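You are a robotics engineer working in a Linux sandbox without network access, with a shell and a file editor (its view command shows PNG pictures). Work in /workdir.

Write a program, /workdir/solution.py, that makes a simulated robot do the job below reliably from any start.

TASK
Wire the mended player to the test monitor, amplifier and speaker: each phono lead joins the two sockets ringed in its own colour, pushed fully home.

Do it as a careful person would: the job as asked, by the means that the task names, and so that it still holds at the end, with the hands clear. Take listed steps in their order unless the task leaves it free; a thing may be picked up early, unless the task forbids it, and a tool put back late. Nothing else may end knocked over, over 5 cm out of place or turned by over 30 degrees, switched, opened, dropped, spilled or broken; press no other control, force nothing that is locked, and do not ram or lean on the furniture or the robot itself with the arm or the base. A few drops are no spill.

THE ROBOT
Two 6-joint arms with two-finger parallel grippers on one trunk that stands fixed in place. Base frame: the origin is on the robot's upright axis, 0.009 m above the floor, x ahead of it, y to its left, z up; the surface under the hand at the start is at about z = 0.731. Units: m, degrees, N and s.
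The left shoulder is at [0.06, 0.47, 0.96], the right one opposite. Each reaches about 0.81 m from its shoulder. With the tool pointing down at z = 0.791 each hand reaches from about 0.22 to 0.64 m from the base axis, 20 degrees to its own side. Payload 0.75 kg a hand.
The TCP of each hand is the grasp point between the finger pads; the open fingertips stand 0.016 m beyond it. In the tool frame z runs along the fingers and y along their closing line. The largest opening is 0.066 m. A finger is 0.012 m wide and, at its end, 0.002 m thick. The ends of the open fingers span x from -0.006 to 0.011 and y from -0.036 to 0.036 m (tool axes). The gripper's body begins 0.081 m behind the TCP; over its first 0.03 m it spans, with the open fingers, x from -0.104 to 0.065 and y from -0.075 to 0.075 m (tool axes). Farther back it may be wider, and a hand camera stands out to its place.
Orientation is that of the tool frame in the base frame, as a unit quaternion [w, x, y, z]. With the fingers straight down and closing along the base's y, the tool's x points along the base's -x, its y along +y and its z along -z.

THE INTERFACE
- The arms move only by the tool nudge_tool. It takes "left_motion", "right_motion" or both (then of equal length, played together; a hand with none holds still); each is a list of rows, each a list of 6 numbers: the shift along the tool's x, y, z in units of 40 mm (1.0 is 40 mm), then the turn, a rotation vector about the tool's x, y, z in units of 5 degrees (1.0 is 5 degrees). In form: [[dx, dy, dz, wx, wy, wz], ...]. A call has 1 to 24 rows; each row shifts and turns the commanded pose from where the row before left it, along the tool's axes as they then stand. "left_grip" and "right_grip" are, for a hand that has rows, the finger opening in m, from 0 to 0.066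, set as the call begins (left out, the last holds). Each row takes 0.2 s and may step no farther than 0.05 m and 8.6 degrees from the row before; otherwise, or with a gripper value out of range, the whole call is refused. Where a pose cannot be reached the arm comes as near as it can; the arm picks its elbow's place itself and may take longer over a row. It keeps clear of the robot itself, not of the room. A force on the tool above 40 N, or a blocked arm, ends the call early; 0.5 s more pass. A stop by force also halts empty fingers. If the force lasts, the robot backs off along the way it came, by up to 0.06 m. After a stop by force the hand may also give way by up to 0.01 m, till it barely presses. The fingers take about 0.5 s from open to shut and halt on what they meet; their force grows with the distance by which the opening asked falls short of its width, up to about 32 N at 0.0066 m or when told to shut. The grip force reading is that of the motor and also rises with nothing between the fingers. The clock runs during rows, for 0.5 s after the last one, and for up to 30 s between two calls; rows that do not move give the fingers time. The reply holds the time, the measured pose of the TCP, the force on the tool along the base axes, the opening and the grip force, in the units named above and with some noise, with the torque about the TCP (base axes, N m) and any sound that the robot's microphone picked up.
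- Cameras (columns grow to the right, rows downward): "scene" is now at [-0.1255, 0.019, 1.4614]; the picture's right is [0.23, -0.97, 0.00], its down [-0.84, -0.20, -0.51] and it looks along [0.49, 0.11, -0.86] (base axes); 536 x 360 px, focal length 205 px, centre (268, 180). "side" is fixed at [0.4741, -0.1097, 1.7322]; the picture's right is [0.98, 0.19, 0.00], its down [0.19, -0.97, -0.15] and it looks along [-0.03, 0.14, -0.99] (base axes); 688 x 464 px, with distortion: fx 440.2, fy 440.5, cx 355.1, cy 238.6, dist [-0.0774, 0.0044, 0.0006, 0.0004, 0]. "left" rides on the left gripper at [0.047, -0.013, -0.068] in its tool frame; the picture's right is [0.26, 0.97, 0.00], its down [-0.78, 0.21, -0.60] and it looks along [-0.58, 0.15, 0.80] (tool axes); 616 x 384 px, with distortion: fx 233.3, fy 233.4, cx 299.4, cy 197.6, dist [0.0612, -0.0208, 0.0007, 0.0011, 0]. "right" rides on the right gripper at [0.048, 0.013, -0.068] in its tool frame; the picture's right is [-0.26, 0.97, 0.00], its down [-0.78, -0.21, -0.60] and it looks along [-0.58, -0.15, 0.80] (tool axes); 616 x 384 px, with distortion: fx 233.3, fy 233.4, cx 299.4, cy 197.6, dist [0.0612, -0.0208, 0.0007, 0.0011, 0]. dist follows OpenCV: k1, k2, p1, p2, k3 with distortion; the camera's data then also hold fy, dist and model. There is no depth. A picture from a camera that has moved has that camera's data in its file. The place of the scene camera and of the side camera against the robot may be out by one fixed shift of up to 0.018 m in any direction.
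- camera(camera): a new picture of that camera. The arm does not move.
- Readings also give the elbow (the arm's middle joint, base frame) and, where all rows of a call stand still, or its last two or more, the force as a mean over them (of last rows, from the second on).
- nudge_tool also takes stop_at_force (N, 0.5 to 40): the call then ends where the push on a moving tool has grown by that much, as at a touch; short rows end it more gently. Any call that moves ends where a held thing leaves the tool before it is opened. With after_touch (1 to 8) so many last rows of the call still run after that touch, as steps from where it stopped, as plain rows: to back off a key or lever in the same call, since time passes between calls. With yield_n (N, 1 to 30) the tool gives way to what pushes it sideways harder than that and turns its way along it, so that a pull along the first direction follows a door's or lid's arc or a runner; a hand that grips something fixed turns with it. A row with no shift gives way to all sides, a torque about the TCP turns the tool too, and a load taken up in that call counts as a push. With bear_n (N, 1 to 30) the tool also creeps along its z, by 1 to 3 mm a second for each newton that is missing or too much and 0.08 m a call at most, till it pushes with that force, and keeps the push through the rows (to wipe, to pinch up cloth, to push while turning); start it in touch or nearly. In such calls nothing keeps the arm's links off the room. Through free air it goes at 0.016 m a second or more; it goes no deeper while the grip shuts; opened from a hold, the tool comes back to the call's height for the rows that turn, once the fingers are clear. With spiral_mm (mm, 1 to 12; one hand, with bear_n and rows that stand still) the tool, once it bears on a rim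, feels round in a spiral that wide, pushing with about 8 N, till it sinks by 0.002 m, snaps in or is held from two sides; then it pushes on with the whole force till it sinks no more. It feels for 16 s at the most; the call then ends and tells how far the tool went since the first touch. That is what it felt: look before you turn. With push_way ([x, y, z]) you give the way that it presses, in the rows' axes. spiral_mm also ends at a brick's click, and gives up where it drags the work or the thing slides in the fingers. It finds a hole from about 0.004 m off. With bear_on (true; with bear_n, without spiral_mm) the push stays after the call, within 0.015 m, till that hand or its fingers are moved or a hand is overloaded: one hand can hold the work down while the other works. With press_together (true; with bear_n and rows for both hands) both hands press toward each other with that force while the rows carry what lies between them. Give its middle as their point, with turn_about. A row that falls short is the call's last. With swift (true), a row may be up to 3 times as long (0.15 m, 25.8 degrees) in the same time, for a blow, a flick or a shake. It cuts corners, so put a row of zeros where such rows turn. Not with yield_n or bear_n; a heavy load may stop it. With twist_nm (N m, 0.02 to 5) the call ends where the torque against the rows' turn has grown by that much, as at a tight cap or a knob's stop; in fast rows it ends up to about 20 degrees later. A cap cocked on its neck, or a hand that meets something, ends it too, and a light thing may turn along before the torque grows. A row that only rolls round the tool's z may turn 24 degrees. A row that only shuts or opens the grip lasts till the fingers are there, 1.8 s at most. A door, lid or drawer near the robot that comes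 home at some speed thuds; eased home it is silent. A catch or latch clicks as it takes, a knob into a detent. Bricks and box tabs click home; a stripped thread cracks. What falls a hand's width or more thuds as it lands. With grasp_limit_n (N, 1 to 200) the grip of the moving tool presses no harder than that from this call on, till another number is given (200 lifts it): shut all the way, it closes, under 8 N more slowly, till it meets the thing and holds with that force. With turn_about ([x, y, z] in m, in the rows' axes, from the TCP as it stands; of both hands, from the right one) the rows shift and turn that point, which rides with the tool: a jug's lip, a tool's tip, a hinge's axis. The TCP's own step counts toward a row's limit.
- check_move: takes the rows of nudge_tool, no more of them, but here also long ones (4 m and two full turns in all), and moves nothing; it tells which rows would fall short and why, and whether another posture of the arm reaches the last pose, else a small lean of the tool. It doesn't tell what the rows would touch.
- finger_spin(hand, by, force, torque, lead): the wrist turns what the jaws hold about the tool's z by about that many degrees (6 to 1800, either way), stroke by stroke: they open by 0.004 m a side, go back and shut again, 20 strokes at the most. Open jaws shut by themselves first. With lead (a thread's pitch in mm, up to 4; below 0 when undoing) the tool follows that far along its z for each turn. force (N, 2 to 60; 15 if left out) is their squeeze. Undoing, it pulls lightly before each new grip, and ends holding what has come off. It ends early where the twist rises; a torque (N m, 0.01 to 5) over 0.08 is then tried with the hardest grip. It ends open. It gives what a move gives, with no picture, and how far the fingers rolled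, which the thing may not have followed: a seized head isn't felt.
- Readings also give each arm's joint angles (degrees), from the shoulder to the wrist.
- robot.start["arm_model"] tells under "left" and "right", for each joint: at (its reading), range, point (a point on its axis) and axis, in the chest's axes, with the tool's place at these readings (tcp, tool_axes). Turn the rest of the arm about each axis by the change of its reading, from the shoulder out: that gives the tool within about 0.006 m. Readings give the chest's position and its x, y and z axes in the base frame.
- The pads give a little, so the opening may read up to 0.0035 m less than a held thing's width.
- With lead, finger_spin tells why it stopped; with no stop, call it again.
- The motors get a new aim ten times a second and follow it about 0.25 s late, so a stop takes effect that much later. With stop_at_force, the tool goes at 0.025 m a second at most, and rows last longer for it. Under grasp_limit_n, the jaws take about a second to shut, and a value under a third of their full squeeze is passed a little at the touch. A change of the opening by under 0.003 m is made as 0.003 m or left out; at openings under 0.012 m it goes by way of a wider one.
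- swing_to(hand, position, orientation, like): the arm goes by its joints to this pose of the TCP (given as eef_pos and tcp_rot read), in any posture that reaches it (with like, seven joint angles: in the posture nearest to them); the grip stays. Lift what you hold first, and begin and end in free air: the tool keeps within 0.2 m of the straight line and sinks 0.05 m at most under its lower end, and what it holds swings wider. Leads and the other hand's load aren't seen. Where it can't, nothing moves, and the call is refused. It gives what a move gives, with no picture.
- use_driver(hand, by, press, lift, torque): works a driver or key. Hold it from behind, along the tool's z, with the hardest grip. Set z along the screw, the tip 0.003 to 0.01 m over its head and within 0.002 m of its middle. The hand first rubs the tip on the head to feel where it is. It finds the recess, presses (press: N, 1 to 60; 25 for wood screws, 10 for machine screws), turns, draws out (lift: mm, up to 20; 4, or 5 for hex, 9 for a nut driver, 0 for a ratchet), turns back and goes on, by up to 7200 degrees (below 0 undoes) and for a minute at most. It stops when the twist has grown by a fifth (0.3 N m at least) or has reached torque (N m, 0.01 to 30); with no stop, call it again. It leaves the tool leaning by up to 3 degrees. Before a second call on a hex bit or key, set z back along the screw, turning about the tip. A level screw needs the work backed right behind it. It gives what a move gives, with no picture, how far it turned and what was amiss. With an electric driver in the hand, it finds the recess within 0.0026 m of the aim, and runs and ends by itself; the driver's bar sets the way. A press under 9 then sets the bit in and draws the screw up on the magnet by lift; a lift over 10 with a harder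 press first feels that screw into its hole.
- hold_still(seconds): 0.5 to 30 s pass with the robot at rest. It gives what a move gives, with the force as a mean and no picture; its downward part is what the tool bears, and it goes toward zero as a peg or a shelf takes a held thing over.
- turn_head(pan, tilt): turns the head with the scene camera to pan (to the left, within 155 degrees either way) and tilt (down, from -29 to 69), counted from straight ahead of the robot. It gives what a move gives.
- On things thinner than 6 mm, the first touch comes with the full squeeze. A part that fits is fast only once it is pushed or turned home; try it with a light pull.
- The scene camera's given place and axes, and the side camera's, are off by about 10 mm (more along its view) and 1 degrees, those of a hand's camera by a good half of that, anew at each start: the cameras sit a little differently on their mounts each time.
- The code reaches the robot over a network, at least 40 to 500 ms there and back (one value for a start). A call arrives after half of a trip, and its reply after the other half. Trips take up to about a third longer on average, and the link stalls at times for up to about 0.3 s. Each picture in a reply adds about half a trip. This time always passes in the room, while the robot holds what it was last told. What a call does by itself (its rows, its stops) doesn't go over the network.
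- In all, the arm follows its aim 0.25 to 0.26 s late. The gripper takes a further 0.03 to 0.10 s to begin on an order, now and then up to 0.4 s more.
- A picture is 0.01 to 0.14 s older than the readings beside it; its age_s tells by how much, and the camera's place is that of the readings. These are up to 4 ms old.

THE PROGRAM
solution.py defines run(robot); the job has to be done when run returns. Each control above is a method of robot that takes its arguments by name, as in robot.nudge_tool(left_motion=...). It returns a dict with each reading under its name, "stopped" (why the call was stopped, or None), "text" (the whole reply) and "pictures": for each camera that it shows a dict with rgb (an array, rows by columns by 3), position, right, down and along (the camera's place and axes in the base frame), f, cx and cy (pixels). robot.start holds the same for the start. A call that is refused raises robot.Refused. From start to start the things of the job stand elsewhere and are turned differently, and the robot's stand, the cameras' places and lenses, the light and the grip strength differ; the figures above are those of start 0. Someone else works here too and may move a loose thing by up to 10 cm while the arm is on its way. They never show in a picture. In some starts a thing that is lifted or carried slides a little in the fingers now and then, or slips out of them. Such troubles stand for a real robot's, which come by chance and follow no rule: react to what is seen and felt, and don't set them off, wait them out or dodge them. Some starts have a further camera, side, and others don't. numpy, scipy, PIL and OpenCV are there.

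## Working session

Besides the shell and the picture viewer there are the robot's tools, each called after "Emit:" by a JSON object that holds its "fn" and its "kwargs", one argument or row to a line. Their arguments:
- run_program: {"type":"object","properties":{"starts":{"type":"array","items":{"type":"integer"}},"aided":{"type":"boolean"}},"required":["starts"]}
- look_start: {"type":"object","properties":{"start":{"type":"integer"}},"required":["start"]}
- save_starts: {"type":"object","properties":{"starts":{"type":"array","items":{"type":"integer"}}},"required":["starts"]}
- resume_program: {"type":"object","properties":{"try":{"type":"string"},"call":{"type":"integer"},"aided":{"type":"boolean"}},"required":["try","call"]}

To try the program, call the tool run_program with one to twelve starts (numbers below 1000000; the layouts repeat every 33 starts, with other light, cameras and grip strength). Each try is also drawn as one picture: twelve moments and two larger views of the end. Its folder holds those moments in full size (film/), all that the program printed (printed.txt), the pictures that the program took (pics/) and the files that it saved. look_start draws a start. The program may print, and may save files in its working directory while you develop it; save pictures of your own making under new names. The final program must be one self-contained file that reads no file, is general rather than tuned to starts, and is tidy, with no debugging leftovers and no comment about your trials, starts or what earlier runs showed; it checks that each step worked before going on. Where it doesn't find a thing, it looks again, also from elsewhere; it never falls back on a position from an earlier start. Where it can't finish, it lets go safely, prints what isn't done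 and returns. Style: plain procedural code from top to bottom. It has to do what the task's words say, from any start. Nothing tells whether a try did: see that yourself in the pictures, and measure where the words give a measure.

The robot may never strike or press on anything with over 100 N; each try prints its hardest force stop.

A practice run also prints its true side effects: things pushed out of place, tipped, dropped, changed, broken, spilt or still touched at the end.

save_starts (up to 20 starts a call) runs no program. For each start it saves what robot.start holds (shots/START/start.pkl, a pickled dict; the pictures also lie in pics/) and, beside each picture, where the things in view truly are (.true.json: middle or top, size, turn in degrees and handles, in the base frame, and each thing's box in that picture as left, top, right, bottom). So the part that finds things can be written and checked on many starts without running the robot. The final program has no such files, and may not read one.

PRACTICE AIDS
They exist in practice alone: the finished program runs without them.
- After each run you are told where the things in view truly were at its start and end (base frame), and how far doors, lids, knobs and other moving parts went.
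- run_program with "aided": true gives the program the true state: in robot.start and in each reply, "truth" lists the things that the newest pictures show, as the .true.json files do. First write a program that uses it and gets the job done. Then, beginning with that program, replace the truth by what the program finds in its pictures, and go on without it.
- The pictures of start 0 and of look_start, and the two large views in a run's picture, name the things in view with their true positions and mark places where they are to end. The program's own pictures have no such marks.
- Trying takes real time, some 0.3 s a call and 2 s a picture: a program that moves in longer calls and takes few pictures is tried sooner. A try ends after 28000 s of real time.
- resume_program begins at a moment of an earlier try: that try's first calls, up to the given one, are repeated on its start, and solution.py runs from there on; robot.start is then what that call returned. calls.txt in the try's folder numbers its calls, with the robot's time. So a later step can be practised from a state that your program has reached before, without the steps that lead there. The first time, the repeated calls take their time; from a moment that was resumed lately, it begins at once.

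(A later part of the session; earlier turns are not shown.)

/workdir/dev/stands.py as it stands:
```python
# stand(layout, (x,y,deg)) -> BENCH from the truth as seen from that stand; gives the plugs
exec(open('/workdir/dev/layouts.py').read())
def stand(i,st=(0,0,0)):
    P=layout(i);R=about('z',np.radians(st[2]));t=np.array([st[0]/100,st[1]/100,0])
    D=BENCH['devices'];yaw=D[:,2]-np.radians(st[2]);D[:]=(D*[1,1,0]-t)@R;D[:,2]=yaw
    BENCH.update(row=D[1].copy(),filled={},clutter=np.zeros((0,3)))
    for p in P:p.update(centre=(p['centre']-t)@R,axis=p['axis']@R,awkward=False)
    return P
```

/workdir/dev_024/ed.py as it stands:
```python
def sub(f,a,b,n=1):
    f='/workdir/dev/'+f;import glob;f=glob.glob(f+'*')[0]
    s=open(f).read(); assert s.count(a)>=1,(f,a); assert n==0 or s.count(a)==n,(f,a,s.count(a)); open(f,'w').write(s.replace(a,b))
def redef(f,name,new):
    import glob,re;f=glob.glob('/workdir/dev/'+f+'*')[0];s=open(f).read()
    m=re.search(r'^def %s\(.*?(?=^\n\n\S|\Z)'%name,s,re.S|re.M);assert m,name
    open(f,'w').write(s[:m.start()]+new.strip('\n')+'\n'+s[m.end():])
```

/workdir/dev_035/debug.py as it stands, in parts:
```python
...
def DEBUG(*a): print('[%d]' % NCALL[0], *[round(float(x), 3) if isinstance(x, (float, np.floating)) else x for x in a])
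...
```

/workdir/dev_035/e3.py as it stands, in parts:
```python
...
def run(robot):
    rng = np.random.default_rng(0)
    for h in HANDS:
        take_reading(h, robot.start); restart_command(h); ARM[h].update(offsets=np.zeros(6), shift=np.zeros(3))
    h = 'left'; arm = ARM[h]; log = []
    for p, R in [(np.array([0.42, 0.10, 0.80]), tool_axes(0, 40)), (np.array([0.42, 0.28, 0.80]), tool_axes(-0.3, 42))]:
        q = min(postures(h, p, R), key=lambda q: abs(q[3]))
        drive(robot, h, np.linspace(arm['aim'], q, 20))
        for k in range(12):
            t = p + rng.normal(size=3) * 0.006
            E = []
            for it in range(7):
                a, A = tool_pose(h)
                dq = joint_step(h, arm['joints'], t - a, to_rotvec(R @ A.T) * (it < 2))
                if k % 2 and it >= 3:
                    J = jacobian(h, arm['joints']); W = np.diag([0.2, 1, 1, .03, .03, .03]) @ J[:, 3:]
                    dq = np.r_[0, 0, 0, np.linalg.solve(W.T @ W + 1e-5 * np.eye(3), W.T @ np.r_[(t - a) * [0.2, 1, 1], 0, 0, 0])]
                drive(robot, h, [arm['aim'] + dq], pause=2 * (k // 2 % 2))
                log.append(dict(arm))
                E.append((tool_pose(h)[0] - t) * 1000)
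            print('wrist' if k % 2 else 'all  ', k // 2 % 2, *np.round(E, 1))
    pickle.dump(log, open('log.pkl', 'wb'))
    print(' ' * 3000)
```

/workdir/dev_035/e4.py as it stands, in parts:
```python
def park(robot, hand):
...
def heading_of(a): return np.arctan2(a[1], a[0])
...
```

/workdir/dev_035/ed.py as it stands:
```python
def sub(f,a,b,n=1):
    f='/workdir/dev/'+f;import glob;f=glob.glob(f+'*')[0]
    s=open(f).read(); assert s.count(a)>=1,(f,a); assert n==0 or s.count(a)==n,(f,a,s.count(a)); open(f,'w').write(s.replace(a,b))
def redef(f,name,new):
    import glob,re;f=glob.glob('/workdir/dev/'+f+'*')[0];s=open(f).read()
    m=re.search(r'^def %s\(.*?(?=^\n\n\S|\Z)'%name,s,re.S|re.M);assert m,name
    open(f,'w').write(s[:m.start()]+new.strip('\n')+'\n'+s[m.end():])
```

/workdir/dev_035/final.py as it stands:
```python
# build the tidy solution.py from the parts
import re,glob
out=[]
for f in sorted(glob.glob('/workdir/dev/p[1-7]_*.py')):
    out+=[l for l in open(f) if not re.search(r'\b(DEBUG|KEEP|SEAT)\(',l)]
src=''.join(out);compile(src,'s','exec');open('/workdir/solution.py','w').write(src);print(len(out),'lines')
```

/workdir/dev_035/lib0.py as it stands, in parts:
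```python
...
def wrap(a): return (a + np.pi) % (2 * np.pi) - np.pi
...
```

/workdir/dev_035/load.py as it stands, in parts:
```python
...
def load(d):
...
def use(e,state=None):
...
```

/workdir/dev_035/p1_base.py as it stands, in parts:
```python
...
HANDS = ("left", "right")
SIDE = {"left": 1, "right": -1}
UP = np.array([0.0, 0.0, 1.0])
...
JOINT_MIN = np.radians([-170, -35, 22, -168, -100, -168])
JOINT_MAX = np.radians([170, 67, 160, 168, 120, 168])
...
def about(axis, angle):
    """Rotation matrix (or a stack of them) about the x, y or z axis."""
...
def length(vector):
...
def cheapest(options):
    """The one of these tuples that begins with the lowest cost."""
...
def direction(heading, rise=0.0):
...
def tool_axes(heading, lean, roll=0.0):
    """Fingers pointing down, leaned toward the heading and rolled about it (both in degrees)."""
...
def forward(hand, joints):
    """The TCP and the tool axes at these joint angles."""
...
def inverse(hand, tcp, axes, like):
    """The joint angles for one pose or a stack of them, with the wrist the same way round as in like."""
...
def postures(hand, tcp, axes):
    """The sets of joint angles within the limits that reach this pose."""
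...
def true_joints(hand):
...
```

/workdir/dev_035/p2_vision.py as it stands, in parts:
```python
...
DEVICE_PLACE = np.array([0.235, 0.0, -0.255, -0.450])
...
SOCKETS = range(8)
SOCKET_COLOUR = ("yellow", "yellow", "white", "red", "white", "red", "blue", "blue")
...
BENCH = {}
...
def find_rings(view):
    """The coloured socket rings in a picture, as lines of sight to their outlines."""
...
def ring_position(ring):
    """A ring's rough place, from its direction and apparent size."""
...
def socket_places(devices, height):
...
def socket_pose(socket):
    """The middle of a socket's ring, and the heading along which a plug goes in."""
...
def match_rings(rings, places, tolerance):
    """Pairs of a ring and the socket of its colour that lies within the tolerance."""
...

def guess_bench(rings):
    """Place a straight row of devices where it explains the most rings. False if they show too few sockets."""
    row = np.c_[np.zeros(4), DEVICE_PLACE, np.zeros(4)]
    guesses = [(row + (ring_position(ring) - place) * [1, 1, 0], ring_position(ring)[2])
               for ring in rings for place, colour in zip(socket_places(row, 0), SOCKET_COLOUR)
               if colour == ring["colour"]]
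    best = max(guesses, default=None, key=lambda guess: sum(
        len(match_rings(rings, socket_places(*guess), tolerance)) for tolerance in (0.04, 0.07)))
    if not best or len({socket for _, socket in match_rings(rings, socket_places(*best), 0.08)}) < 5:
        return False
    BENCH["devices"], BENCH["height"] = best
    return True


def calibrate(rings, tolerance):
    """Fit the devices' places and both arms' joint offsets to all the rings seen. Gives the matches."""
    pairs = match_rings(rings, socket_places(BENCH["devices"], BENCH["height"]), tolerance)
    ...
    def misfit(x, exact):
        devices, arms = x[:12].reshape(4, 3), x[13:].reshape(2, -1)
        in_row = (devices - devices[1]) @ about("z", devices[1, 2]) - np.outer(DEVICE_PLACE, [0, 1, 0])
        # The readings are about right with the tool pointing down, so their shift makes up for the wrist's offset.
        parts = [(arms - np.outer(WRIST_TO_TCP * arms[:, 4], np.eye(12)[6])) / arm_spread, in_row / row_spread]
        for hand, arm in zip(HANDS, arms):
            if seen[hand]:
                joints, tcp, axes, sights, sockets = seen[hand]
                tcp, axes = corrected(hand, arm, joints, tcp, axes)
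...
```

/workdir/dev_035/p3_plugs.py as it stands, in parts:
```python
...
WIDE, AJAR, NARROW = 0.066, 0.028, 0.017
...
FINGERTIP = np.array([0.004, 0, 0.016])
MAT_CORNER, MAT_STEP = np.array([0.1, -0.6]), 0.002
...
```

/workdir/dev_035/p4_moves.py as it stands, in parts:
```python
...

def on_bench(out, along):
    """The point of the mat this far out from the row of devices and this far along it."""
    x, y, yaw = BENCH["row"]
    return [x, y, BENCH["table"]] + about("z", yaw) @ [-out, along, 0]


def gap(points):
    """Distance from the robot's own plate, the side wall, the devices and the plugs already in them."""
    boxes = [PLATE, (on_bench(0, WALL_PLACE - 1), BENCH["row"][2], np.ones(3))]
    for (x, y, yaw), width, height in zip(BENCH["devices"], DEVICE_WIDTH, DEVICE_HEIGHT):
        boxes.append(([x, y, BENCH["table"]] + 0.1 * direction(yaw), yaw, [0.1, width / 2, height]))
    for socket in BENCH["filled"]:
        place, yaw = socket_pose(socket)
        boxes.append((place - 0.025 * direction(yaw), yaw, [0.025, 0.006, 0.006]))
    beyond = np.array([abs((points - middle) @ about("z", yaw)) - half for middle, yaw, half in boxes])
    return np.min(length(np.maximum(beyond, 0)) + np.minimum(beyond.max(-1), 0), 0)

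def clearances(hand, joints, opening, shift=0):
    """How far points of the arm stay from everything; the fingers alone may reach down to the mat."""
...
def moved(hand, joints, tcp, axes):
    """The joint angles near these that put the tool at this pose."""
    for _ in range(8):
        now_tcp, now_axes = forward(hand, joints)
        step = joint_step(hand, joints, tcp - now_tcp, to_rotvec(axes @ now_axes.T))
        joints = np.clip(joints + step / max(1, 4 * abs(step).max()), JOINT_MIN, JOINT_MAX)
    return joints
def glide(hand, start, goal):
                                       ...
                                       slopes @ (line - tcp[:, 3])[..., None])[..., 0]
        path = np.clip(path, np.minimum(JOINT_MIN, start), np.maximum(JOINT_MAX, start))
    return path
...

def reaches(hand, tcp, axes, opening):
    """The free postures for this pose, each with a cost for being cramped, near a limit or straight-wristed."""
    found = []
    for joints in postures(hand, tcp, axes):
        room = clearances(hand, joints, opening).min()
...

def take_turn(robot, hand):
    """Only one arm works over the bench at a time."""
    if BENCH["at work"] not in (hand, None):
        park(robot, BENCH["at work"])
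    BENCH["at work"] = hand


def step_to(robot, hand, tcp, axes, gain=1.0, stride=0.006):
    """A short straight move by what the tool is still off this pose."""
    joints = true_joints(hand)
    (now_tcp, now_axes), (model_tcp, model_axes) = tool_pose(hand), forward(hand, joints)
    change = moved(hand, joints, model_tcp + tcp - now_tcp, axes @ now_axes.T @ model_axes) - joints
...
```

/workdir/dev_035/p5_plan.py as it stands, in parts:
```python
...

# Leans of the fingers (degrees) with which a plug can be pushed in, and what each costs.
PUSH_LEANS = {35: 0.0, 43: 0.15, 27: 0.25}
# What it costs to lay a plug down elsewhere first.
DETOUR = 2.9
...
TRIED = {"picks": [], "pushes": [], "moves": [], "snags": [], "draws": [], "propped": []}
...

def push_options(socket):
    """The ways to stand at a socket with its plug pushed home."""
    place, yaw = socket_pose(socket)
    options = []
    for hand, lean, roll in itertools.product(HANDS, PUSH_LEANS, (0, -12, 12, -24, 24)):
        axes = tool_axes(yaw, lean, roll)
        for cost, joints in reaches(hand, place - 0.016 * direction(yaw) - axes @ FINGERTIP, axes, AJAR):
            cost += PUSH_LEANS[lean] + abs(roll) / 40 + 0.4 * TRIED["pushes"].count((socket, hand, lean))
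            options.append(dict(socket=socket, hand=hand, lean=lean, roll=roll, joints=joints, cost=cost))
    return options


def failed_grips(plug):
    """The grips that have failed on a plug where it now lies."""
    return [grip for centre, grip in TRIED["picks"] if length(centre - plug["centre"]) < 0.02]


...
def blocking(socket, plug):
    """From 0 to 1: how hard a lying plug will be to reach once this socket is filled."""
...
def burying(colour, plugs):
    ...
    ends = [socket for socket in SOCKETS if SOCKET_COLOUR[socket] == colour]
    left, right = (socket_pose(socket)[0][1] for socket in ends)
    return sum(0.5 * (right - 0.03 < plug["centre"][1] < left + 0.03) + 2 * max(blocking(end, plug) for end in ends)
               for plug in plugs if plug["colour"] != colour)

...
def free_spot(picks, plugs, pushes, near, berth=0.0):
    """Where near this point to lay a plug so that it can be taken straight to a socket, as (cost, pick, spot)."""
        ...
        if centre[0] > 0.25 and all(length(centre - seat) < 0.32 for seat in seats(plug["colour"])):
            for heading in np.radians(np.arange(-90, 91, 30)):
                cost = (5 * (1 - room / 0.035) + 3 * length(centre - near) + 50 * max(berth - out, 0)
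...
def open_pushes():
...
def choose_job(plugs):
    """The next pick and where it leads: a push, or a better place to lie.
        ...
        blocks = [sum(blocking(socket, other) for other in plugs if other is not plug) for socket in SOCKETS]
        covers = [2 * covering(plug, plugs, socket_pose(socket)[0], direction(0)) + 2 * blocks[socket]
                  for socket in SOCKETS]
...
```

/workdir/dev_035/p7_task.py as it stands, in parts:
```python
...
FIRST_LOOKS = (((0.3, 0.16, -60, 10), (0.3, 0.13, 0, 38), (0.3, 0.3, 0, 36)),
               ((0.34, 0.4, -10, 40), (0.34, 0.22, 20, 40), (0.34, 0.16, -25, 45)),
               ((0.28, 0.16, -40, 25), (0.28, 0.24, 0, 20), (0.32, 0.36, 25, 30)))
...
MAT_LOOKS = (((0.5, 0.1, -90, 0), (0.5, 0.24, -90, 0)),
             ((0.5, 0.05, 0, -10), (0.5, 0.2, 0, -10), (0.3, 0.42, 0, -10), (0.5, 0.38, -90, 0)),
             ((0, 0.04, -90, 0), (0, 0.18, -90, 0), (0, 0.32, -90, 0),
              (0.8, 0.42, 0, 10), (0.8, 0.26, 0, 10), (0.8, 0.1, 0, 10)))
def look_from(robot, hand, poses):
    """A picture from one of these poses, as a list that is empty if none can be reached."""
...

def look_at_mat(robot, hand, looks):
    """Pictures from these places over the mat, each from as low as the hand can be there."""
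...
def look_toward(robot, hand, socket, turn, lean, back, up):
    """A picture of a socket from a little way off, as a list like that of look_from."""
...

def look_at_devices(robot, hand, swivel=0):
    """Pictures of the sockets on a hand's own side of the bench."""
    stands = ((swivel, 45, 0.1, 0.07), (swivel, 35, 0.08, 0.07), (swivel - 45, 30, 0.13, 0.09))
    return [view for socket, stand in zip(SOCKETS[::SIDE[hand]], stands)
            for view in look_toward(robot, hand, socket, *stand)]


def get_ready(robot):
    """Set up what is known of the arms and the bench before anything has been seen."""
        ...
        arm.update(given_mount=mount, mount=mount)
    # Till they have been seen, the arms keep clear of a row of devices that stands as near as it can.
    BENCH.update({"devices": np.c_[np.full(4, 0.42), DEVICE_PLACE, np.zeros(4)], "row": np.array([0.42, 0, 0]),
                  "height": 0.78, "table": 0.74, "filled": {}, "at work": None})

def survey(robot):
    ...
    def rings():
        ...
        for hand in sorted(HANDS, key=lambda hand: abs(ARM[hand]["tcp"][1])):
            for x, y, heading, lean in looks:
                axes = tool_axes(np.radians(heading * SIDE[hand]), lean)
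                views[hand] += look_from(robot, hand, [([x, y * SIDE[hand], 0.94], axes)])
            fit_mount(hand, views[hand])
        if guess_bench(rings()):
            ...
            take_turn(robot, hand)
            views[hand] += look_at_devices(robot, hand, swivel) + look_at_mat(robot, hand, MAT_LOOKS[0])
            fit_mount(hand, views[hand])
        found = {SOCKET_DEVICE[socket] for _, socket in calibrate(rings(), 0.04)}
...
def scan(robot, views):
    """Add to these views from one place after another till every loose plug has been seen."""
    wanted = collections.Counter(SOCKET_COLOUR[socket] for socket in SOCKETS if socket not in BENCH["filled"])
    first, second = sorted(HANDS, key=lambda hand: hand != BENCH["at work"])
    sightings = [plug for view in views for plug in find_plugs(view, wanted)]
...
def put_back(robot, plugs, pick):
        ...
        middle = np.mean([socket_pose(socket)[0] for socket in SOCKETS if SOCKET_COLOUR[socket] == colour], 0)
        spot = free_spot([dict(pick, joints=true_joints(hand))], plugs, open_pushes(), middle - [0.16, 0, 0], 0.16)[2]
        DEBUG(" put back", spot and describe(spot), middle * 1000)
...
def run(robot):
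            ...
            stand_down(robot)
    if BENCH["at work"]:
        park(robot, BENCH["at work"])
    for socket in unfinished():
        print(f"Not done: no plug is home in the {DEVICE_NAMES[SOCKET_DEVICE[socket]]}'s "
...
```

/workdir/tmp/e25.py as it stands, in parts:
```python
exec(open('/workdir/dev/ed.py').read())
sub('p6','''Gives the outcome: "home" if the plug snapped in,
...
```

```bash
cd /workdir
cat > tmp/s2.py <<'E'
exec(open('/workdir/dev/load.py').read());exec(open('/workdir/dev/stands.py').read())
S=pickle.load(open('/workdir/shots/3009/start.pkl','rb'));m=S['arm_model']['right'];print([j['range'] for j in (m['joints'] if isinstance(m,dict) else m)])
P=stand(6,(7,25,-45));place,yaw=socket_pose(7);print(place,yaw)
for lean in(43,49,53):
  for roll in(0,24,36,45):
    a=tool_axes(yaw,lean,-roll);t=place-0.016*direction(yaw)-a@FINGERTIP;q=inverse('right',t,a,np.zeros(6))
    print(lean,-roll,np.degrees(q).round(1),round(length(forward('right',q)[0]-t)*1000),round(clearances('right',q,AJAR).min()*1000))
E
python3 tmp/s2.py; sed -n '1,17p;111,125p;164,169p;294,309p' dev/p3_plugs.py; grep -n "mat_grid\|MAT_CORNER\|MAT_STEP" dev/p*.py | cut -c1-170; sed -n '/^def grip_in_socket/,/^def plug_in/p' dev/p6_handling.py; grep -n "\[0\] [<>]\|\[1\] [<>]\|\[\.\.\., [01]\]\|direction(0)\|tool_axes(0" dev/p[2367]*.py | cut -c1-190
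```

```text
# --------------------------------------------------------------- the plugs

# A plug is given by the centre of its coloured barrel and the axis along which its pin points.
BARREL_RADIUS, BARREL_HALF, NECK_RADIUS, PIN_TIP = 0.0062, 0.012, 0.0043, 0.030
CHAMFER = 0.0006
# How far the middle of the barrel stands from the ring when the plug is home.
SEATED = 0.019
# Finger openings for looking round, for seeing or letting go of a plug, and for going down beside one.
WIDE, AJAR, NARROW = 0.066, 0.028, 0.017
# The least and the most that the opening reads on a barrel, and the most with nothing at all in the fingers.
EMPTY, OVERFULL, SHUT = 0.0085, 0.0135, 0.002
FINGERTIP = np.array([0.004, 0, 0.016])
MAT_CORNER, MAT_STEP = np.array([0.1, -0.6]), 0.002


def gap_to_devices(points):
    """Level distance from the devices, which count as reaching back without end."""
    gaps = []
    for (x, y, yaw), width in zip(BENCH["devices"], DEVICE_WIDTH):
        local = (points - [x, y, 0]) @ about("z", yaw)
        gaps.append(np.hypot(np.maximum(-local[..., 0], 0), np.maximum(abs(local[..., 1]) - width / 2 - 0.02, 0)))
    return np.min(gaps, 0)


def mat_grid(height):
    """Points over the free part of the bench, at this height above it."""
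    x, y = MAT_CORNER[:, None, None] + MAT_STEP * np.mgrid[:280, :600]
    return np.stack([x, y, 0 * x + BENCH["table"] + height], -1)


def on_mat(view, plug):
    """Whether the green mat shows on at least one side of a barrel."""
    red, green, _ = probe(view["rgb"], view, plug, np.outer([-0.013, -0.01, 0.01, 0.013], [0, 1, 0])).T
    return any(green > 1.1 * red)


def top_view(views):
    """Several pictures blended into one of the mat, with a pixel for each point of its grid."""
    grid = mat_grid(0.003)
    total, weights = 0 * grid, 1e-6
    for view in views:
        camera = camera_pose(view)
        spots, steepness = pixels(view, camera, grid), unit(camera[0] - grid)[..., 2]
        weight = (sample(visible(view), spots) * (steepness > 0.3) * steepness ** 4)[..., None]
        total, weights = total + weight * sample(view["rgb"], spots), weights + weight
    return dict(rgb=np.float32(total / weights))


def sample_top(image, points):
    return sample(image, (points[..., 1::-1] - MAT_CORNER[::-1]) / MAT_STEP)


dev/p3_plugs.py:15:MAT_CORNER, MAT_STEP = np.array([0.1, -0.6]), 0.002
dev/p3_plugs.py:120:def mat_grid(height):
dev/p3_plugs.py:122:    x, y = MAT_CORNER[:, None, None] + MAT_STEP * np.mgrid[:280, :600]
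dev/p3_plugs.py:179:    camera, grid = camera_pose(view), mat_grid(BARREL_RADIUS)
dev/p3_plugs.py:227:    points = mat_grid(0)[::2, ::2] + np.arange(BARREL_RADIUS, 0.07, 0.004)[:, None, None, None] * UP
dev/p3_plugs.py:296:    grid = mat_grid(0.003)
dev/p3_plugs.py:307:    return sample(image, (points[..., 1::-1] - MAT_CORNER[::-1]) / MAT_STEP)
dev/p7_task.py:118:    plugs, top, grid = distinct(plugs + sightings, wanted), top_view(views), mat_grid(0.003)
def grip_in_socket(robot, socket, proud):
    """Shut the fingers squarely round a plug that stands proud of its socket. Gives the hand, or None."""
    push = min(push_options(socket), key=lambda option: option["cost"], default=None)
    if not push:
        return None
    hand, leaned = push["hand"], tool_axes(0, push["lean"])
    TRIED["pushes"].append((socket, hand, push["lean"]))
    held = dict(centre=FINGERTIP + [0.003, 0, 0.004] @ leaned, axis=leaned[0])
    tcp, axes = push_pose(push, socket_pose(socket)[0], held, SEATED + proud)
    take_turn(robot, hand)
    if not travel(robot, hand, moved(hand, push["joints"], tcp + 0.035 * UP, axes), AJAR):
        return None
    look_at_socket(take_picture(robot, hand), socket)
    settle(robot, hand, *push_pose(push, socket_pose(socket)[0], held, SEATED + proud), 0.001)
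    drive(robot, hand, [], 0.0, pause=2)
    DEBUG(" regrip", ARM[hand]["opening"] * 1000); take_picture(robot, hand)
    return hand


def press_in(robot, socket, proud):
    """Push a plug that is in its socket once more, and note how it then sits."""
    was_home = BENCH["filled"].pop(socket, None) == "home"
    hand = grip_in_socket(robot, socket, proud)
    BENCH["filled"][socket] = "stuck"
    if not hand:
        return
    way, opening = direction(socket_pose(socket)[1]), ARM[hand]["opening"]
    snapped = EMPTY < opening < OVERFULL and push_home(robot, hand, tool_pose(hand)[0] + proud * way, way) == "home"
    let_go(robot, hand)
    seen, proud = look_at_socket(take_picture(robot, hand), socket)
    if seen == "empty" or not seen and opening < SHUT:
        del BENCH["filled"][socket]
    elif snapped or was_home and seen and proud < 0.001:
        BENCH["filled"][socket] = "home"


def plug_in(robot, push, held):
dev/p2_vision.py:108:    image = cv2.GaussianBlur(np.mean([np.minimum(v["rgb"][..., 1], 1) for v in views], 0), (0, 0), 0.8)
dev/p2_vision.py:152:    return points[::4] if scatter < 0.13 + 0.003 * long and middle[0] < 0.9 * np.percentile(band, 30) else None
dev/p3_plugs.py:33:            if view["opening"] > 0.016 or side * mount[0][1] > 0.004:
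dev/p3_plugs.py:116:        gaps.append(np.hypot(np.maximum(-local[..., 0], 0), np.maximum(abs(local[..., 1]) - width / 2 - 0.02, 0)))
dev/p6_handling.py:49:    axes = tool_axes(0, lean)
dev/p6_handling.py:51:    return -0.007 < ahead < 0.011 and -0.002 < up < 0.008 and (axes @ held["axis"])[0] > np.cos(np.radians(16))
dev/p6_handling.py:335:    hand, leaned = push["hand"], tool_axes(0, push["lean"])
dev/p7_task.py:177:    hand, views = "left" if socket_pose(socket)[0][1] > 0 else "right", []Traceback (most recent call last):
  File "/workdir/tmp/s2.py", line 2, in <module>
    S=pickle.load(open('/workdir/shots/3009/start.pkl','rb'));m=S['arm_model']['right'];print([j['range'] for j in (m['joints'] if isinstance(m,dict) else m)])
                                                                                                                    ~^^^^^^^^^^
KeyError: 'joints'
```

```bash
cd /workdir && sed -i "s/;print(\[j\['range'\].*/;print({k:(v if k=='range' else v.get('range') if isinstance(v,dict) else None) for k,v in m.items()})/" tmp/s2.py; python3 tmp/s2.py; sed -n '138,153p;217,225p;277,320p' dev/p2_vision.py;  sed -n '177,202p;225,232p' dev/p3_plugs.py; cat dev/mk.sh; cut -c1-200 dev/debug.py
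```

```text
{'at': None, 'range': [[-175.0, 175.0], [-104.0, 70.0], [0.0, 0.0], [2.0, 178.0], [-175.0, 175.0], [-105.0, 126.0], [-175.0, 175.0]], 'point': None, 'axis': None, 'slides': None, 'tcp': None, 'tool_axes': None}
[ 0.78 -0.22  0.77] 0.6981317007977318
43 0 [ 13.7  81.   11.4  23.2  50.1 -35.3] 13 24
43 -24 [ 19.3  71.   34.5  -4.8  26.5 -26.9] 0 12
43 -36 [ 22.   69.4  41.3 -35.4  20.   -4.5] 0 12
43 -45 [ 23.8  69.7  43.9 -63.4  20.1  17.4] 0 12
49 0 [ 13.   80.2  16.1  30.7  42.2 -42.2] 0 13
49 -24 [ 18.2  68.1  43.5   7.1  15.4 -38.8] 0 13
49 -36 [ 20.6  67.3  48.3 -44.2   9.4   4. ] 0 13
49 -45 [ 22.3  67.8  50.3 -89.   12.2  42.5] 0 11
53 0 [ 12.6  74.4  30.2  42.3  33.1 -54.7] 0 13
53 -24 [ 17.4  67.3  47.4  27.9  10.  -59.8] 0 13
53 -36 [ 19.6  66.7  51.4 -72.    3.2  31.4] 0 13
53 -45 [  21.2   67.3   53.2   59.1   -9.7 -106.2] 0 7
def ring_outline(image, contour):
    """The exact outline of a blob if it is an ellipse with a dark middle."""
    if len(contour) < 20 or cv2.contourArea(contour, True) > -30:
        return None
    ellipse = cv2.fitEllipse(contour)
    short, long = sorted(ellipse[1])
    if not (short > 6 and long < 150 and abs(4 * cv2.contourArea(contour) / (np.pi * short * long) - 1) < 0.05):
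        return None
    found, _ = find_edges(image, *ellipse_points(ellipse)[:2], 3)
    ellipse = cv2.fitEllipse(found.astype(np.float32))
    points, _, to_circle = ellipse_points(ellipse)
    spokes = found - ellipse[0]
    scatter = np.std(length(spokes) * (1 - 1 / length(spokes @ to_circle.T)))
    middle, band = sample(image, ellipse[0] + np.multiply.outer([0, 0.6], spokes))
    return points[::4] if scatter < 0.13 + 0.003 * long and middle[0] < 0.9 * np.percentile(band, 30) else None

def match_rings(rings, places, tolerance):
    """Pairs of a ring and the socket of its colour that lies within the tolerance."""
    pairs = []
    for ring in rings:
        distances = length(places - ring_position(ring)) + (np.array(SOCKET_COLOUR) != ring["colour"])
        if distances.min() < tolerance:
            pairs.append((ring, distances.argmin()))
    return pairs

def follow_devices(views):
    """Note where a device has been shifted or turned, from the rings of its empty sockets."""
    places, poses = socket_places(BENCH["devices"], BENCH["height"]), collections.defaultdict(list)
    for ring, socket in match_rings([ring for view in views for ring in find_rings(view)], places, 0.08):
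        pose = ring_pose(ring)
        if pose and socket not in BENCH["filled"]:
            poses[SOCKET_DEVICE[socket]].append(device_pose(socket, *pose))
    for device, seen in poses.items():
        if length((np.median(seen, 0) - BENCH["devices"][device]) * [1, 1, 0.15]) > 0.007:
            DEBUG("device", device, (np.median(seen, 0) - BENCH["devices"][device]) * [1000, 1000, 57.3], len(seen))
            BENCH["devices"][device] = np.median(seen, 0)
def find_plugs(view, colours):
    """The plugs of these colours that lie on the bench in this picture."""
    camera, grid = camera_pose(view), mat_grid(BARREL_RADIUS)
    spots = pixels(view, camera, grid)
    in_sight = sample(visible(view), spots) * (gap_to_devices(grid) > 0.004) * (unit(camera[0] - grid)[..., 2] > 0.4)
    frames = np.array([plug_frame(direction(heading)) for heading in np.radians(np.arange(0, 360, 6))])
    cross = np.array([[0.007, 0, 0], [-0.007, 0, 0], [0, 0.01, 0], [0, -0.01, 0]])
    sleeve = np.array([[-0.016, 0, 0.002], [-0.019, 0, 0.002]])
    plugs = []
    for colour in colours:
        thick = cv2.erode(sample(thin_image(view, colour), spots) * in_sight, np.ones((3, 3)))
        thick = cv2.GaussianBlur(thick.clip(0, 0.4), (0, 0), 2.5)
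        for spot in grid[(thick > 0.05) & (thick == cv2.dilate(thick, np.ones((7, 7))))]:
            tints = sample(colour_image(view, colour), pixels(view, camera, spot + cross @ frames))
            light = sample(view["rgb"], pixels(view, camera, spot + sleeve @ frames)).max(2)
            scores = tints.clip(0, 0.3) @ [1, 1, -1, -1] - light.clip(0, 1).sum(1)
            plug = fit_plug([(view, camera)], dict(colour=colour, centre=spot, axis=frames[scores.argmax(), 0], halo=0),
                            [0.01, 0.01, 0.0002, 0.5, 0.005, 0.03])
            plug = max(plug, dict(plug, axis=-plug["axis"]), key=lambda plug: tail_score(view, plug))
            if (plug["share"] > 0.6 and tail_score(view, plug) > 0.02 and on_mat(view, plug)
                    and colour_of(view, plug) == colour and not behind_seated(camera[0], colour, plug["centre"])
                    and probe(visible(view), view, plug, [*cross[:2], sleeve[0]]).all()):
                doubt = length(plug["centre"] - camera[0]) - 0.3 * (plug["share"] + tail_score(view, plug))
                plugs.append(dict(plug, doubt=doubt, crowded=crowding(view, plug), awkward=False))
    return plugs

def search_space(views, colour, known, least_tail):
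    """A plug that is propped up or partly hidden, found where many views agree on it, as a list of one or none."""
    points = mat_grid(0)[::2, ::2] + np.arange(BARREL_RADIUS, 0.07, 0.004)[:, None, None, None] * UP
    votes = [barrel_votes(view, colour, points) for view in views]
    total = np.float32(sum(votes)) * (gap_to_devices(points[0]) > 0.006)
    taken = [socket_pose(socket)[0] - [back, aside, 0] for socket in SOCKETS if SOCKET_COLOUR[socket] == colour
             for back in (0, SEATED) for aside in (-0.01, 0.01)]
    taken += [plug["centre"] for plug in known if plug["colour"] == colour]
#!/bin/sh
# mk.sh -> solution.py with logging
cd /workdir; cat dev/p[0-9]*.py dev/debug.py "$@" > solution.py; python3 -c "import ast;ast.parse(open('solution.py').read())"


# ---- dev-only logging
import time as _tm, pickle as _pk, traceback as _tb
np.set_printoptions(precision=1, suppress=True, linewidth=200)
LOG = []; TRUTH = {}; NCALL = [0]
def DEBUG(*a): print('[%d]' % NCALL[0], *[round(float(x), 3) if isinstance(x, (float, np.floating)) else x for x in a])
def KEEP(kind, **k):
    import copy
    LOG.append(dict(kind=kind, call=NCALL[0], arm=copy.deepcopy(ARM), bench=copy.deepcopy({a: b for a, b in BENCH.items() if a not in ('clutter',)}), truth=TRUTH.get('all'), **k))
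_V = [0]
def VARIANT():
    _V[0] += 1; return 27
def SEAT(socket):
    T = TRUTH.get('all') or []
    d = [t for t in T if DEVICE_NAMES[SOCKET_DEVICE[socket]] in t['name']]
    if not d: return ''
    F = plug_frame(direction(np.radians(d[0]['yaw'] + 90)))
    P = [((np.array(t['centre']) - d[0]['centre']) @ F.T - [-[.1014, .105, .105, .1045][SOCKET_DEVICE[socket]], SOCKET_OFFSET[socket], 0.036 - d[0]['size'][2] / 2], t['tilt']) for t in T if t['name'] 
    if not P: return ''
    p = min(P, key=lambda p: length(p[0]))
    return 'TRUE %s tilt %d' % (p[0] * 1000, p[1])
class _R:
    def __init__(s, r): s._r = r; s.start = r.start; s.Refused = r.Refused
    def __getattr__(s, n):
        f = getattr(s._r, n)
        def g(**k):
            r = f(**k); NCALL[0] += 1
            if NCALL[0] > 1900: raise RuntimeError('too long')
            if n == 'camera':
                TRUTH['all'] = r.get('truth'); TRUTH['raw'] = r['pictures'][k['camera']]['rgb']
            else:
                extra = [l for l in r['text'].split('\n') if l and not l.startswith(('left_', 'right_', 'chest', 'head', 't:', 'left joints allow', 'right joints allow', 'stops so far'))]
                if r.get('stopped') or extra: DEBUG('  !!', r.get('stopped'), extra)
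            return r
        return g
_tp = take_picture
def take_picture(robot, hand):
    v = _tp(robot, hand); v['id'] = NCALL[0]
    KEEP('view', view={k: x for k, x in v.items() if k != 'rgb'}, scale=float(v['rgb'].mean() / TRUTH['raw'].mean()))
    return v
_run = run
def run(robot):
    try: _run(_R(robot))
    except Exception: print(_tb.format_exc())
    DEBUG('cpu', _tm.process_time()); KEEP('end'); _pk.dump(LOG, open('log.pkl', 'wb')); print(' ' * 3000)
def describe(o): return "%s %s/%s/%s c%.1f q%s" % (o["hand"], o["lean"], o.get("turn"), o["roll"], o["cost"], np.degrees(o["joints"]).round().astype(int)), o.get("socket") if "socket" in o else (o["pl
```

```bash
cd /workdir && cat > tmp/e40.py <<'E'
exec(open('/workdir/dev/ed.py').read())
redef('p1','postures','''def postures(hand, tcp, axes, stretch):
    """The sets of joint angles that reach this pose and pass the usual limits by no more than the stretch."""
    joints = inverse(hand, tcp, axes, np.zeros(6))
    flipped = wrap(joints * [1, 1, 1, 1, -1, 1] + [0, 0, 0, np.pi, 0, np.pi])
    return [q for q in (joints, flipped) if np.all((q > JOINT_MIN) & (q < JOINT_MAX + stretch))]
''')
redef('p2','guess_bench','''def guess_bench(rings):
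    """Place a straight row of devices where it best explains the rings. False if they show too few sockets."""
    positions = np.array([ring_position(ring) for ring in rings])
    unlike = np.array([np.array(SOCKET_COLOUR) != ring["colour"] for ring in rings], bool)
    guesses = []
    for yaw, (ring, socket) in itertools.product(np.radians(np.arange(-60, 61, 5)), np.argwhere(~unlike)):
        row, height = np.outer(DEVICE_PLACE, direction(yaw + np.pi / 2)) + [0, 0, yaw], positions[ring, 2]
        row[:, :2] += (positions[ring] - socket_places(row, height)[socket])[:2]
        distances = length(socket_places(row, height) - positions[:, None]) + unlike
        guesses.append((distances.min(1).clip(0.02, 0.08).sum(), row, height))
    best = cheapest(guesses)
    if not best or len({socket for _, socket in match_rings(rings, socket_places(*best[1:]), 0.08)}) < 5:
        return False
    BENCH["devices"], BENCH["height"] = best[1:]
    return True
''')
sub('p3','MAT_CORNER, MAT_STEP = np.array([0.1, -0.6]), 0.002','# The grid over the mat, counted from the front of the player.\nMAT_CORNER, MAT_STEP = np.array([-0.44, -0.66]), 0.002')
redef('p3','mat_grid','''def on_bench(out, along):
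    """The point of the mat this far out from the row of devices and this far along it."""
    x, y, yaw = BENCH["row"]
    return [x, y, BENCH["table"]] + np.stack([-out, along, 0 * out], -1) @ about("z", -yaw)


def in_row(points):
    """Points in the frame of the row of devices: into it, along it to the left, and up from the mat."""
    return (points - on_bench(0, 0)) @ about("z", BENCH["row"][2])


def mat_grid(height):
    """Points over the free part of the bench, at this height above it."""
    into, along = MAT_CORNER[:, None, None] + MAT_STEP * np.mgrid[:280, :600]
    return on_bench(-into, along) + height * UP
''')
sub('p3','(points[..., 1::-1] - MAT_CORNER[::-1])','(in_row(points)[..., 1::-1] - MAT_CORNER[::-1])')
sub('p3','''    taken = [socket_pose(socket)[0] - [back, aside, 0] for socket in SOCKETS if SOCKET_COLOUR[socket] == colour
             for back in (0, SEATED) for aside in (-0.01, 0.01)]''','''    sockets = [socket_pose(socket) for socket in SOCKETS if SOCKET_COLOUR[socket] == colour]
    taken = [place - about("z", yaw) @ [back, aside, 0] for place, yaw in sockets
             for back in (0, SEATED) for aside in (-0.01, 0.01)]''')
sub('p2','in_row = (devices - devices[1])','off_row = (devices - devices[1])')
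sub('p2','in_row / row_spread','off_row / row_spread')
sub('p4','''def on_bench(out, along):
    """The point of the mat this far out from the row of devices and this far along it."""
    x, y, yaw = BENCH["row"]
    return [x, y, BENCH["table"]] + about("z", yaw) @ [-out, along, 0]


''','')
sub('p4','''    for _ in range(8):
        now_tcp, now_axes = forward(hand, joints)''','''    most = np.maximum(JOINT_MAX, joints + 0.02)
    for _ in range(8):
        now_tcp, now_axes = forward(hand, joints)''')
sub('p4','abs(step).max()), JOINT_MIN, JOINT_MAX)','abs(step).max()), JOINT_MIN, most)')
sub('p4','np.maximum(JOINT_MAX, start))','np.max([JOINT_MAX, start, goal], 0))')
sub('p4','def reaches(hand, tcp, axes, opening):','def reaches(hand, tcp, axes, opening, stretch=0.0):')
sub('p4','postures(hand, tcp, axes):','postures(hand, tcp, axes, stretch):')
sub('p5','''# Leans of the fingers (degrees) with which a plug can be pushed in, and what each costs.
PUSH_LEANS = {35: 0.0, 43: 0.15, 27: 0.25}
''','''# Leans of the fingers (degrees) with which a plug can be pushed in, as a rule and at full stretch, and their costs.
PUSH_LEANS, FAR_LEANS = {35: 0.0, 43: 0.15, 27: 0.25}, {50: 0.5}
''')
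redef('p5','push_options','''def push_options(socket):
    """The ways to stand at a socket with its plug pushed home. However hard the easiest is, it stays worth taking."""
    place, yaw = socket_pose(socket)
    options = []
    for leans, stretch in ((PUSH_LEANS, 0.0), (FAR_LEANS, 0.05)):
        for hand, lean, roll in itertools.product(HANDS, leans, (0, -12, 12, -24, 24)):
            axes = tool_axes(yaw, lean, roll)
            for cost, joints in reaches(hand, place - 0.016 * direction(yaw) - axes @ FINGERTIP, axes, AJAR, stretch):
                cost += leans[lean] + abs(roll) / 40 + 40 * max(joints[1] - JOINT_MAX[1], 0)
                cost += 0.4 * TRIED["pushes"].count((socket, hand, lean))
                options.append(dict(socket=socket, hand=hand, lean=lean, roll=roll, joints=joints, cost=cost))
        if options:
            excess = max(min(option["cost"] for option in options) - 1.5, 0)
            return [dict(option, cost=option["cost"] - excess) for option in options]
    return []
''')
sub('p5','''    left, right = (socket_pose(socket)[0][1] for socket in ends)
    return sum(0.5 * (right - 0.03 < plug["centre"][1] < left + 0.03) + 2 * max(blocking(end, plug) for end in ends)
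               for plug in plugs if plug["colour"] != colour)''','''    left, right = (in_row(socket_pose(socket)[0])[1] for socket in ends)
    return sum(0.5 * (right - 0.03 < in_row(plug["centre"])[1] < left + 0.03)
               + 2 * max(blocking(end, plug) for end in ends) for plug in plugs if plug["colour"] != colour)''')
sub('p5','for heading in np.radians(np.arange(-90, 91, 30)):','for heading in BENCH["row"][2] + np.radians(np.arange(-90, 91, 30)):')
sub('p5','socket_pose(socket)[0], direction(0)) + 2 * blocks[socket]','socket_pose(socket)[0], direction(BENCH["row"][2])) + 2 * blocks[socket]')
sub('p7','''        spot = free_spot([dict(pick, joints=true_joints(hand))], plugs, open_pushes(), middle - [0.16, 0, 0], 0.16)[2]''','''        near = middle - 0.16 * direction(BENCH["row"][2])
        spot = free_spot([dict(pick, joints=true_joints(hand))], plugs, open_pushes(), near, 0.16)[2]''')
redef('p7','look_at_mat','''def look_round(robot, hand, looks, rise):
    """Pictures from these places ahead of the robot. The higher the hand rises, the more steeply it looks."""
    views = []
    for x, y, heading, lean in looks:
        axes = tool_axes(np.radians(heading * SIDE[hand]), lean - 110 * rise)
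        views += look_from(robot, hand, [([x, y * SIDE[hand], 0.94 + rise], axes)])
    return views


def look_at_mat(robot, hand, looks):
    """Pictures from these places over the mat, each from as low as the hand can be there."""
    views, (row_x, row_y, yaw) = [], BENCH["row"]
    for share, aside, heading, lean in looks:
        y = aside * SIDE[hand] + row_y - np.clip(row_y, -0.06, 0.16)
        x = 0.28 + share * np.clip(row_x + (row_y - y) * np.tan(yaw) - 0.36, 0, 0.42)
        axes = tool_axes(np.radians(heading * SIDE[hand]), lean)
        views += look_from(robot, hand, [([x, y, z], axes) for z in (0.89, 0.92, 0.95)])
    return views
''')
redef('p7','look_at_devices','''def look_at_devices(robot, hand, swivel=0):
    """Pictures of the outermost sockets on a hand's own side, and of one near the middle of the robot."""
    stands = ((swivel, 45, 0.1, 0.07), (swivel, 35, 0.08, 0.07), (swivel - 45, 30, 0.13, 0.09),
              (swivel - 15, 40, 0.1, 0.07))
    inner = min(SOCKETS, key=lambda socket: abs(socket_pose(socket)[0][1] - 0.15 * SIDE[hand]))
    return [view for socket, stand in zip(dict.fromkeys([*SOCKETS[::SIDE[hand]][:3], inner]), stands)
            for view in look_toward(robot, hand, socket, *stand)]
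''')
sub('p7','''    # Till they have been seen, the arms keep clear of a row of devices that stands as near as it can.
    BENCH.update({"devices": np.c_[np.full(4, 0.42), DEVICE_PLACE, np.zeros(4)], "row": np.array([0.42, 0, 0]),
                  "height": 0.78, "table": 0.74, "filled": {}, "at work": None})''','''    # Till the devices have been seen, the arms keep above them, as if the mat lay level with the tallest.
    BENCH.update({"devices": [], "row": np.zeros(3), "table": 0.96, "filled": {}, "at work": None})''')
sub('p7','''            for x, y, heading, lean in looks:
                axes = tool_axes(np.radians(heading * SIDE[hand]), lean)
                views[hand] += look_from(robot, hand, [([x, y * SIDE[hand], 0.94], axes)])
''','''            views[hand] += look_round(robot, hand, looks, 0.07)
''')
sub('p7','''            views[hand] += look_at_devices(robot, hand, swivel) + look_at_mat(robot, hand, MAT_LOOKS[0])
''','''            views[hand] += look_round(robot, hand, FIRST_LOOKS[0], 0.0)
            views[hand] += look_at_devices(robot, hand, swivel) + look_at_mat(robot, hand, MAT_LOOKS[0])
''')
sub('p7','''    if BENCH["at work"]:
        park(robot, BENCH["at work"])
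''','''    for hand in [BENCH["at work"]] if BENCH["at work"] else HANDS:
        park(robot, hand)
''')
E
python3 tmp/e40.py && python3 dev/final.py && python3 dev/lint.py | grep -v "unused local"; sed -n '/^def survey/,/^def distinct/p' dev/p7_task.py | cut -c1-130; grep -n "postures(" dev/p*.py | cut -c1-100
```

```text
1859 lines
unused: ['run']
long lines: 0
def survey(robot):
    """Find the sockets, and calibrate the cameras and the arms on them. False if the devices aren't found."""
    views = {hand: [] for hand in HANDS}

    def rings():
        return [ring for hand in HANDS for view in views[hand] for ring in find_rings(view)]

    for looks in FIRST_LOOKS:
        for hand in sorted(HANDS, key=lambda hand: abs(ARM[hand]["tcp"][1])):
            views[hand] += look_round(robot, hand, looks, 0.07)
            fit_mount(hand, views[hand])
        if guess_bench(rings()):
            break
    else:
        return False
    calibrate(rings(), 0.08)
    calibrate(rings(), 0.04)
    for swivel in (0, 20, -20):
        for hand in HANDS:
            take_turn(robot, hand)
            views[hand] += look_round(robot, hand, FIRST_LOOKS[0], 0.0)
            views[hand] += look_at_devices(robot, hand, swivel) + look_at_mat(robot, hand, MAT_LOOKS[0])
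            fit_mount(hand, views[hand])
        found = {SOCKET_DEVICE[socket] for _, socket in calibrate(rings(), 0.04)}
        for h in HANDS: DEBUG(h, len(views[h]), ARM[h]['errors'] * np.repeat([57.3, 57.3, 1000, 57.3], 3), (ARM[h]['mount'][0] - A
        if len(found) == len(DEVICE_NAMES):
            return True
    return False


def distinct(sightings, wanted):
dev/p1_base.py:131:def postures(hand, tcp, axes, stretch):
dev/p4_moves.py:131:    for joints in postures(hand, tcp, axes, stretch):
```

```bash
cd /workdir && cat > tmp/e41.py <<'E'
exec(open('/workdir/dev/ed.py').read())
sub('p7','"filled": {}, "at work": None})','"filled": {}, "at work": "right"})')
sub('p7','''    for hand in [BENCH["at work"]] if BENCH["at work"] else HANDS:
''','''    for hand in hands_in_turn():
''')
sub('p7','first, second = sorted(HANDS, key=lambda hand: hand != BENCH["at work"])','first, second = hands_in_turn()')
redef('p4','take_turn','''def take_turn(robot, hand):
    """Only one arm works over the bench at a time."""
    if BENCH["at work"] != hand:
        park(robot, BENCH["at work"])
    BENCH["at work"] = hand


def hands_in_turn():
    """The hand at work, and then the other."""
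    return sorted(HANDS, key=lambda hand: hand != BENCH["at work"])
''')
E
python3 tmp/e41.py; cat > tmp/s3.py <<'E'
exec(open('/workdir/dev/load.py').read())
out=[]
for d in sorted(glob.glob('/workdir/runs/019_*')+glob.glob('/workdir/runs/020_*')+glob.glob('/workdir/runs/017_*')):
    E=load(os.path.basename(d));ids=sorted(E);final=E[ids[18]]['bench']['devices'].copy()
    V=[use(E[i],E[ids[5]]) for i in ids[:6]];R=[r for v in V for r in find_rings(v)];t=time.time();ok=guess_bench(R)
    out.append([len(R),ok,*(length((BENCH['devices']-final)[:,:2])*1000),np.degrees(BENCH['devices'][1,2]-final[1,2]),time.time()-t])
o=np.array(out);print(o.min(0),o.mean(0),o.max(0),sep='\n');print(guess_bench([]))
E
python3 tmp/s3.py; cat > tmp/s4.py <<'E'
exec(open('/workdir/dev/load.py').read());exec(open('/workdir/dev/stands.py').read())
for l,st in ((6,(7,25,-45)),(25,(-7,25,0))):
    P=stand(l,st);print(l,st)
    for k in TRIED:TRIED[k]=[]
    for n in range(16):
        if not P:break
        t=time.time();pick,tg=choose_job(P)
        if not pick:print('  STUCK');break
        p=pick['plug'];print('  ',p['colour'],p['centre'][:2].round(2),pick['hand'],pick['lean'],pick['turn'],'c%.1f'%pick['cost'],'->',(tg['socket'],tg['roll'],'c%.1f'%tg['cost'],np.degrees(tg['joints']).round()) if 'socket' in tg else (tg['plug']['centre'][:2].round(2),round(np.degrees(heading_of(tg['plug']['axis'])))),'%.0fs'%(time.time()-t))
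        P=[q for q in P if q is not p]
        if 'socket' in tg:BENCH['filled'][tg['socket']]='home'
        else:P.append(dict(p,centre=tg['plug']['centre'],axis=tg['plug']['axis']))
E
python3 tmp/s4.py | sed 's/array//g'
```

```text
[22.    1.    3.88  2.76  0.57  5.06 -4.09  0.05]
[27.47  1.   21.1  13.89 14.73 23.27  0.68  0.07]
[33.    1.   47.31 31.23 30.99 58.04  5.49  0.09]
False
6 (7, 25, -45)
   yellow [0.31 0.06] left 27 15 c0.5 -> (1, 0, 'c0.9', ([ -50.,   41.,   85.,   32.,   58., -109.])) 1s
   yellow [0.28 0.03] left 0 0 c0.0 -> (([0.35, 0.03]), -20) 3s
   yellow [0.35 0.03] left 43 0 c0.0 -> (0, 0, 'c0.7', ([ -61.,   32.,  115., -130.,  -59.,   39.])) 1s
   blue [ 0.37 -0.11] right 43 0 c0.0 -> (6, 0, 'c1.5', ([ 24.,  64.,  46.,  23.,  30., -32.])) 1s
   blue [ 0.34 -0.14] right 50 0 c0.0 -> (7, -24, 'c1.5', ([ 18.,  68.,  45.,  11.,  14., -43.])) 1s
   white [ 0.47 -0.04] left 35 15 c0.6 -> (2, -12, 'c1.2', ([ -53.,   53.,   66.,   43.,   59., -119.])) 1s
   white [ 0.51 -0.03] right 30 160 c1.1 -> (([ 0.47, -0.2 ]), -50) 6s
   white [ 0.47 -0.2 ] right 43 0 c0.1 -> (4, 0, 'c1.4', ([38., 58., 59.,  5., 21., -6.])) 1s
   red [ 0.59 -0.12] right -20 160 c2.5 -> (([ 0.48, -0.12]), 100) 19s
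   red [ 0.55 -0.14] right 43 -30 c1.4 -> (5, 0, 'c1.6', ([ 31.,  59.,  56.,  15.,  23., -20.])) 0s
   red [ 0.48 -0.12] right 43 0 c0.0 -> (3, 0, 'c1.5', ([ 49.,  59.,  56., -16.,  23.,  21.])) 0s
25 (-7, 25, 0)
   yellow [ 0.43 -0.07] right 43 180 c0.0 -> (([ 0.36, -0.15]), -56) 3s
   yellow [ 0.39 -0.06] left 43 15 c0.3 -> (0, -12, 'c1.0', ([ -51.,   51.,   73.,   57.,   35., -103.])) 2s
   yellow [ 0.36 -0.15] right 43 0 c0.0 -> (1, 0, 'c0.8', ([ 46.,  51.,  71., -52.,  35.,  80.])) 1s
   red [ 0.53 -0.42] right 35 -15 c0.2 -> (3, 0, 'c0.6', ([ 30.,  38.,  92., -42.,  22.,  62.])) 1s
   red [ 0.57 -0.42] right 30 -40 c2.1 -> (([ 0.52, -0.4 ]), 64) 15s
   red [ 0.52 -0.4 ] right 27 0 c0.0 -> (5, 0, 'c0.9', ([ 9., 34., 98., -6., 21.,  9.])) 1s
   blue [ 0.35 -0.3 ] right 27 0 c0.0 -> (6, 0, 'c0.9', ([ -2.,  34.,  98.,   7.,  21., -12.])) 1s
   blue [ 0.31 -0.31] right 43 0 c0.0 -> (7, 12, 'c1.0', ([-22.,  37., 101., -99., -26.,  88.])) 1s
   white [ 0.48 -0.16] right 27 15 c1.2 -> (2, 0, 'c1.0', ([ 35.,  45.,  76., -22.,  38.,  46.])) 1s
   white [ 0.43 -0.16] right 27 15 c0.6 -> (4, 0, 'c0.9', ([ 16.,  35.,  96., -14.,  23.,  24.])) 0s
```

```bash
cd /workdir
cat > dev/x_survey.py <<'E'
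_cal = calibrate
def calibrate(rings, tol):
    before = BENCH['devices'].copy(); p = _cal(rings, tol)
    DEBUG(' sockets', np.bincount([s for _, s in p], minlength=8), 'guess', before[1] * [1000, 1000, 57.3], 'devices', (BENCH['devices'] * [1000, 1000, 57.3]).round().astype(int).tolist(), BENCH['table'] * 1000)
    return p
def wire_up(robot):
    scan(robot, [])
def unfinished(): return []
E
sh dev/mk.sh dev/x_survey.py
```

```text
(no output)
```

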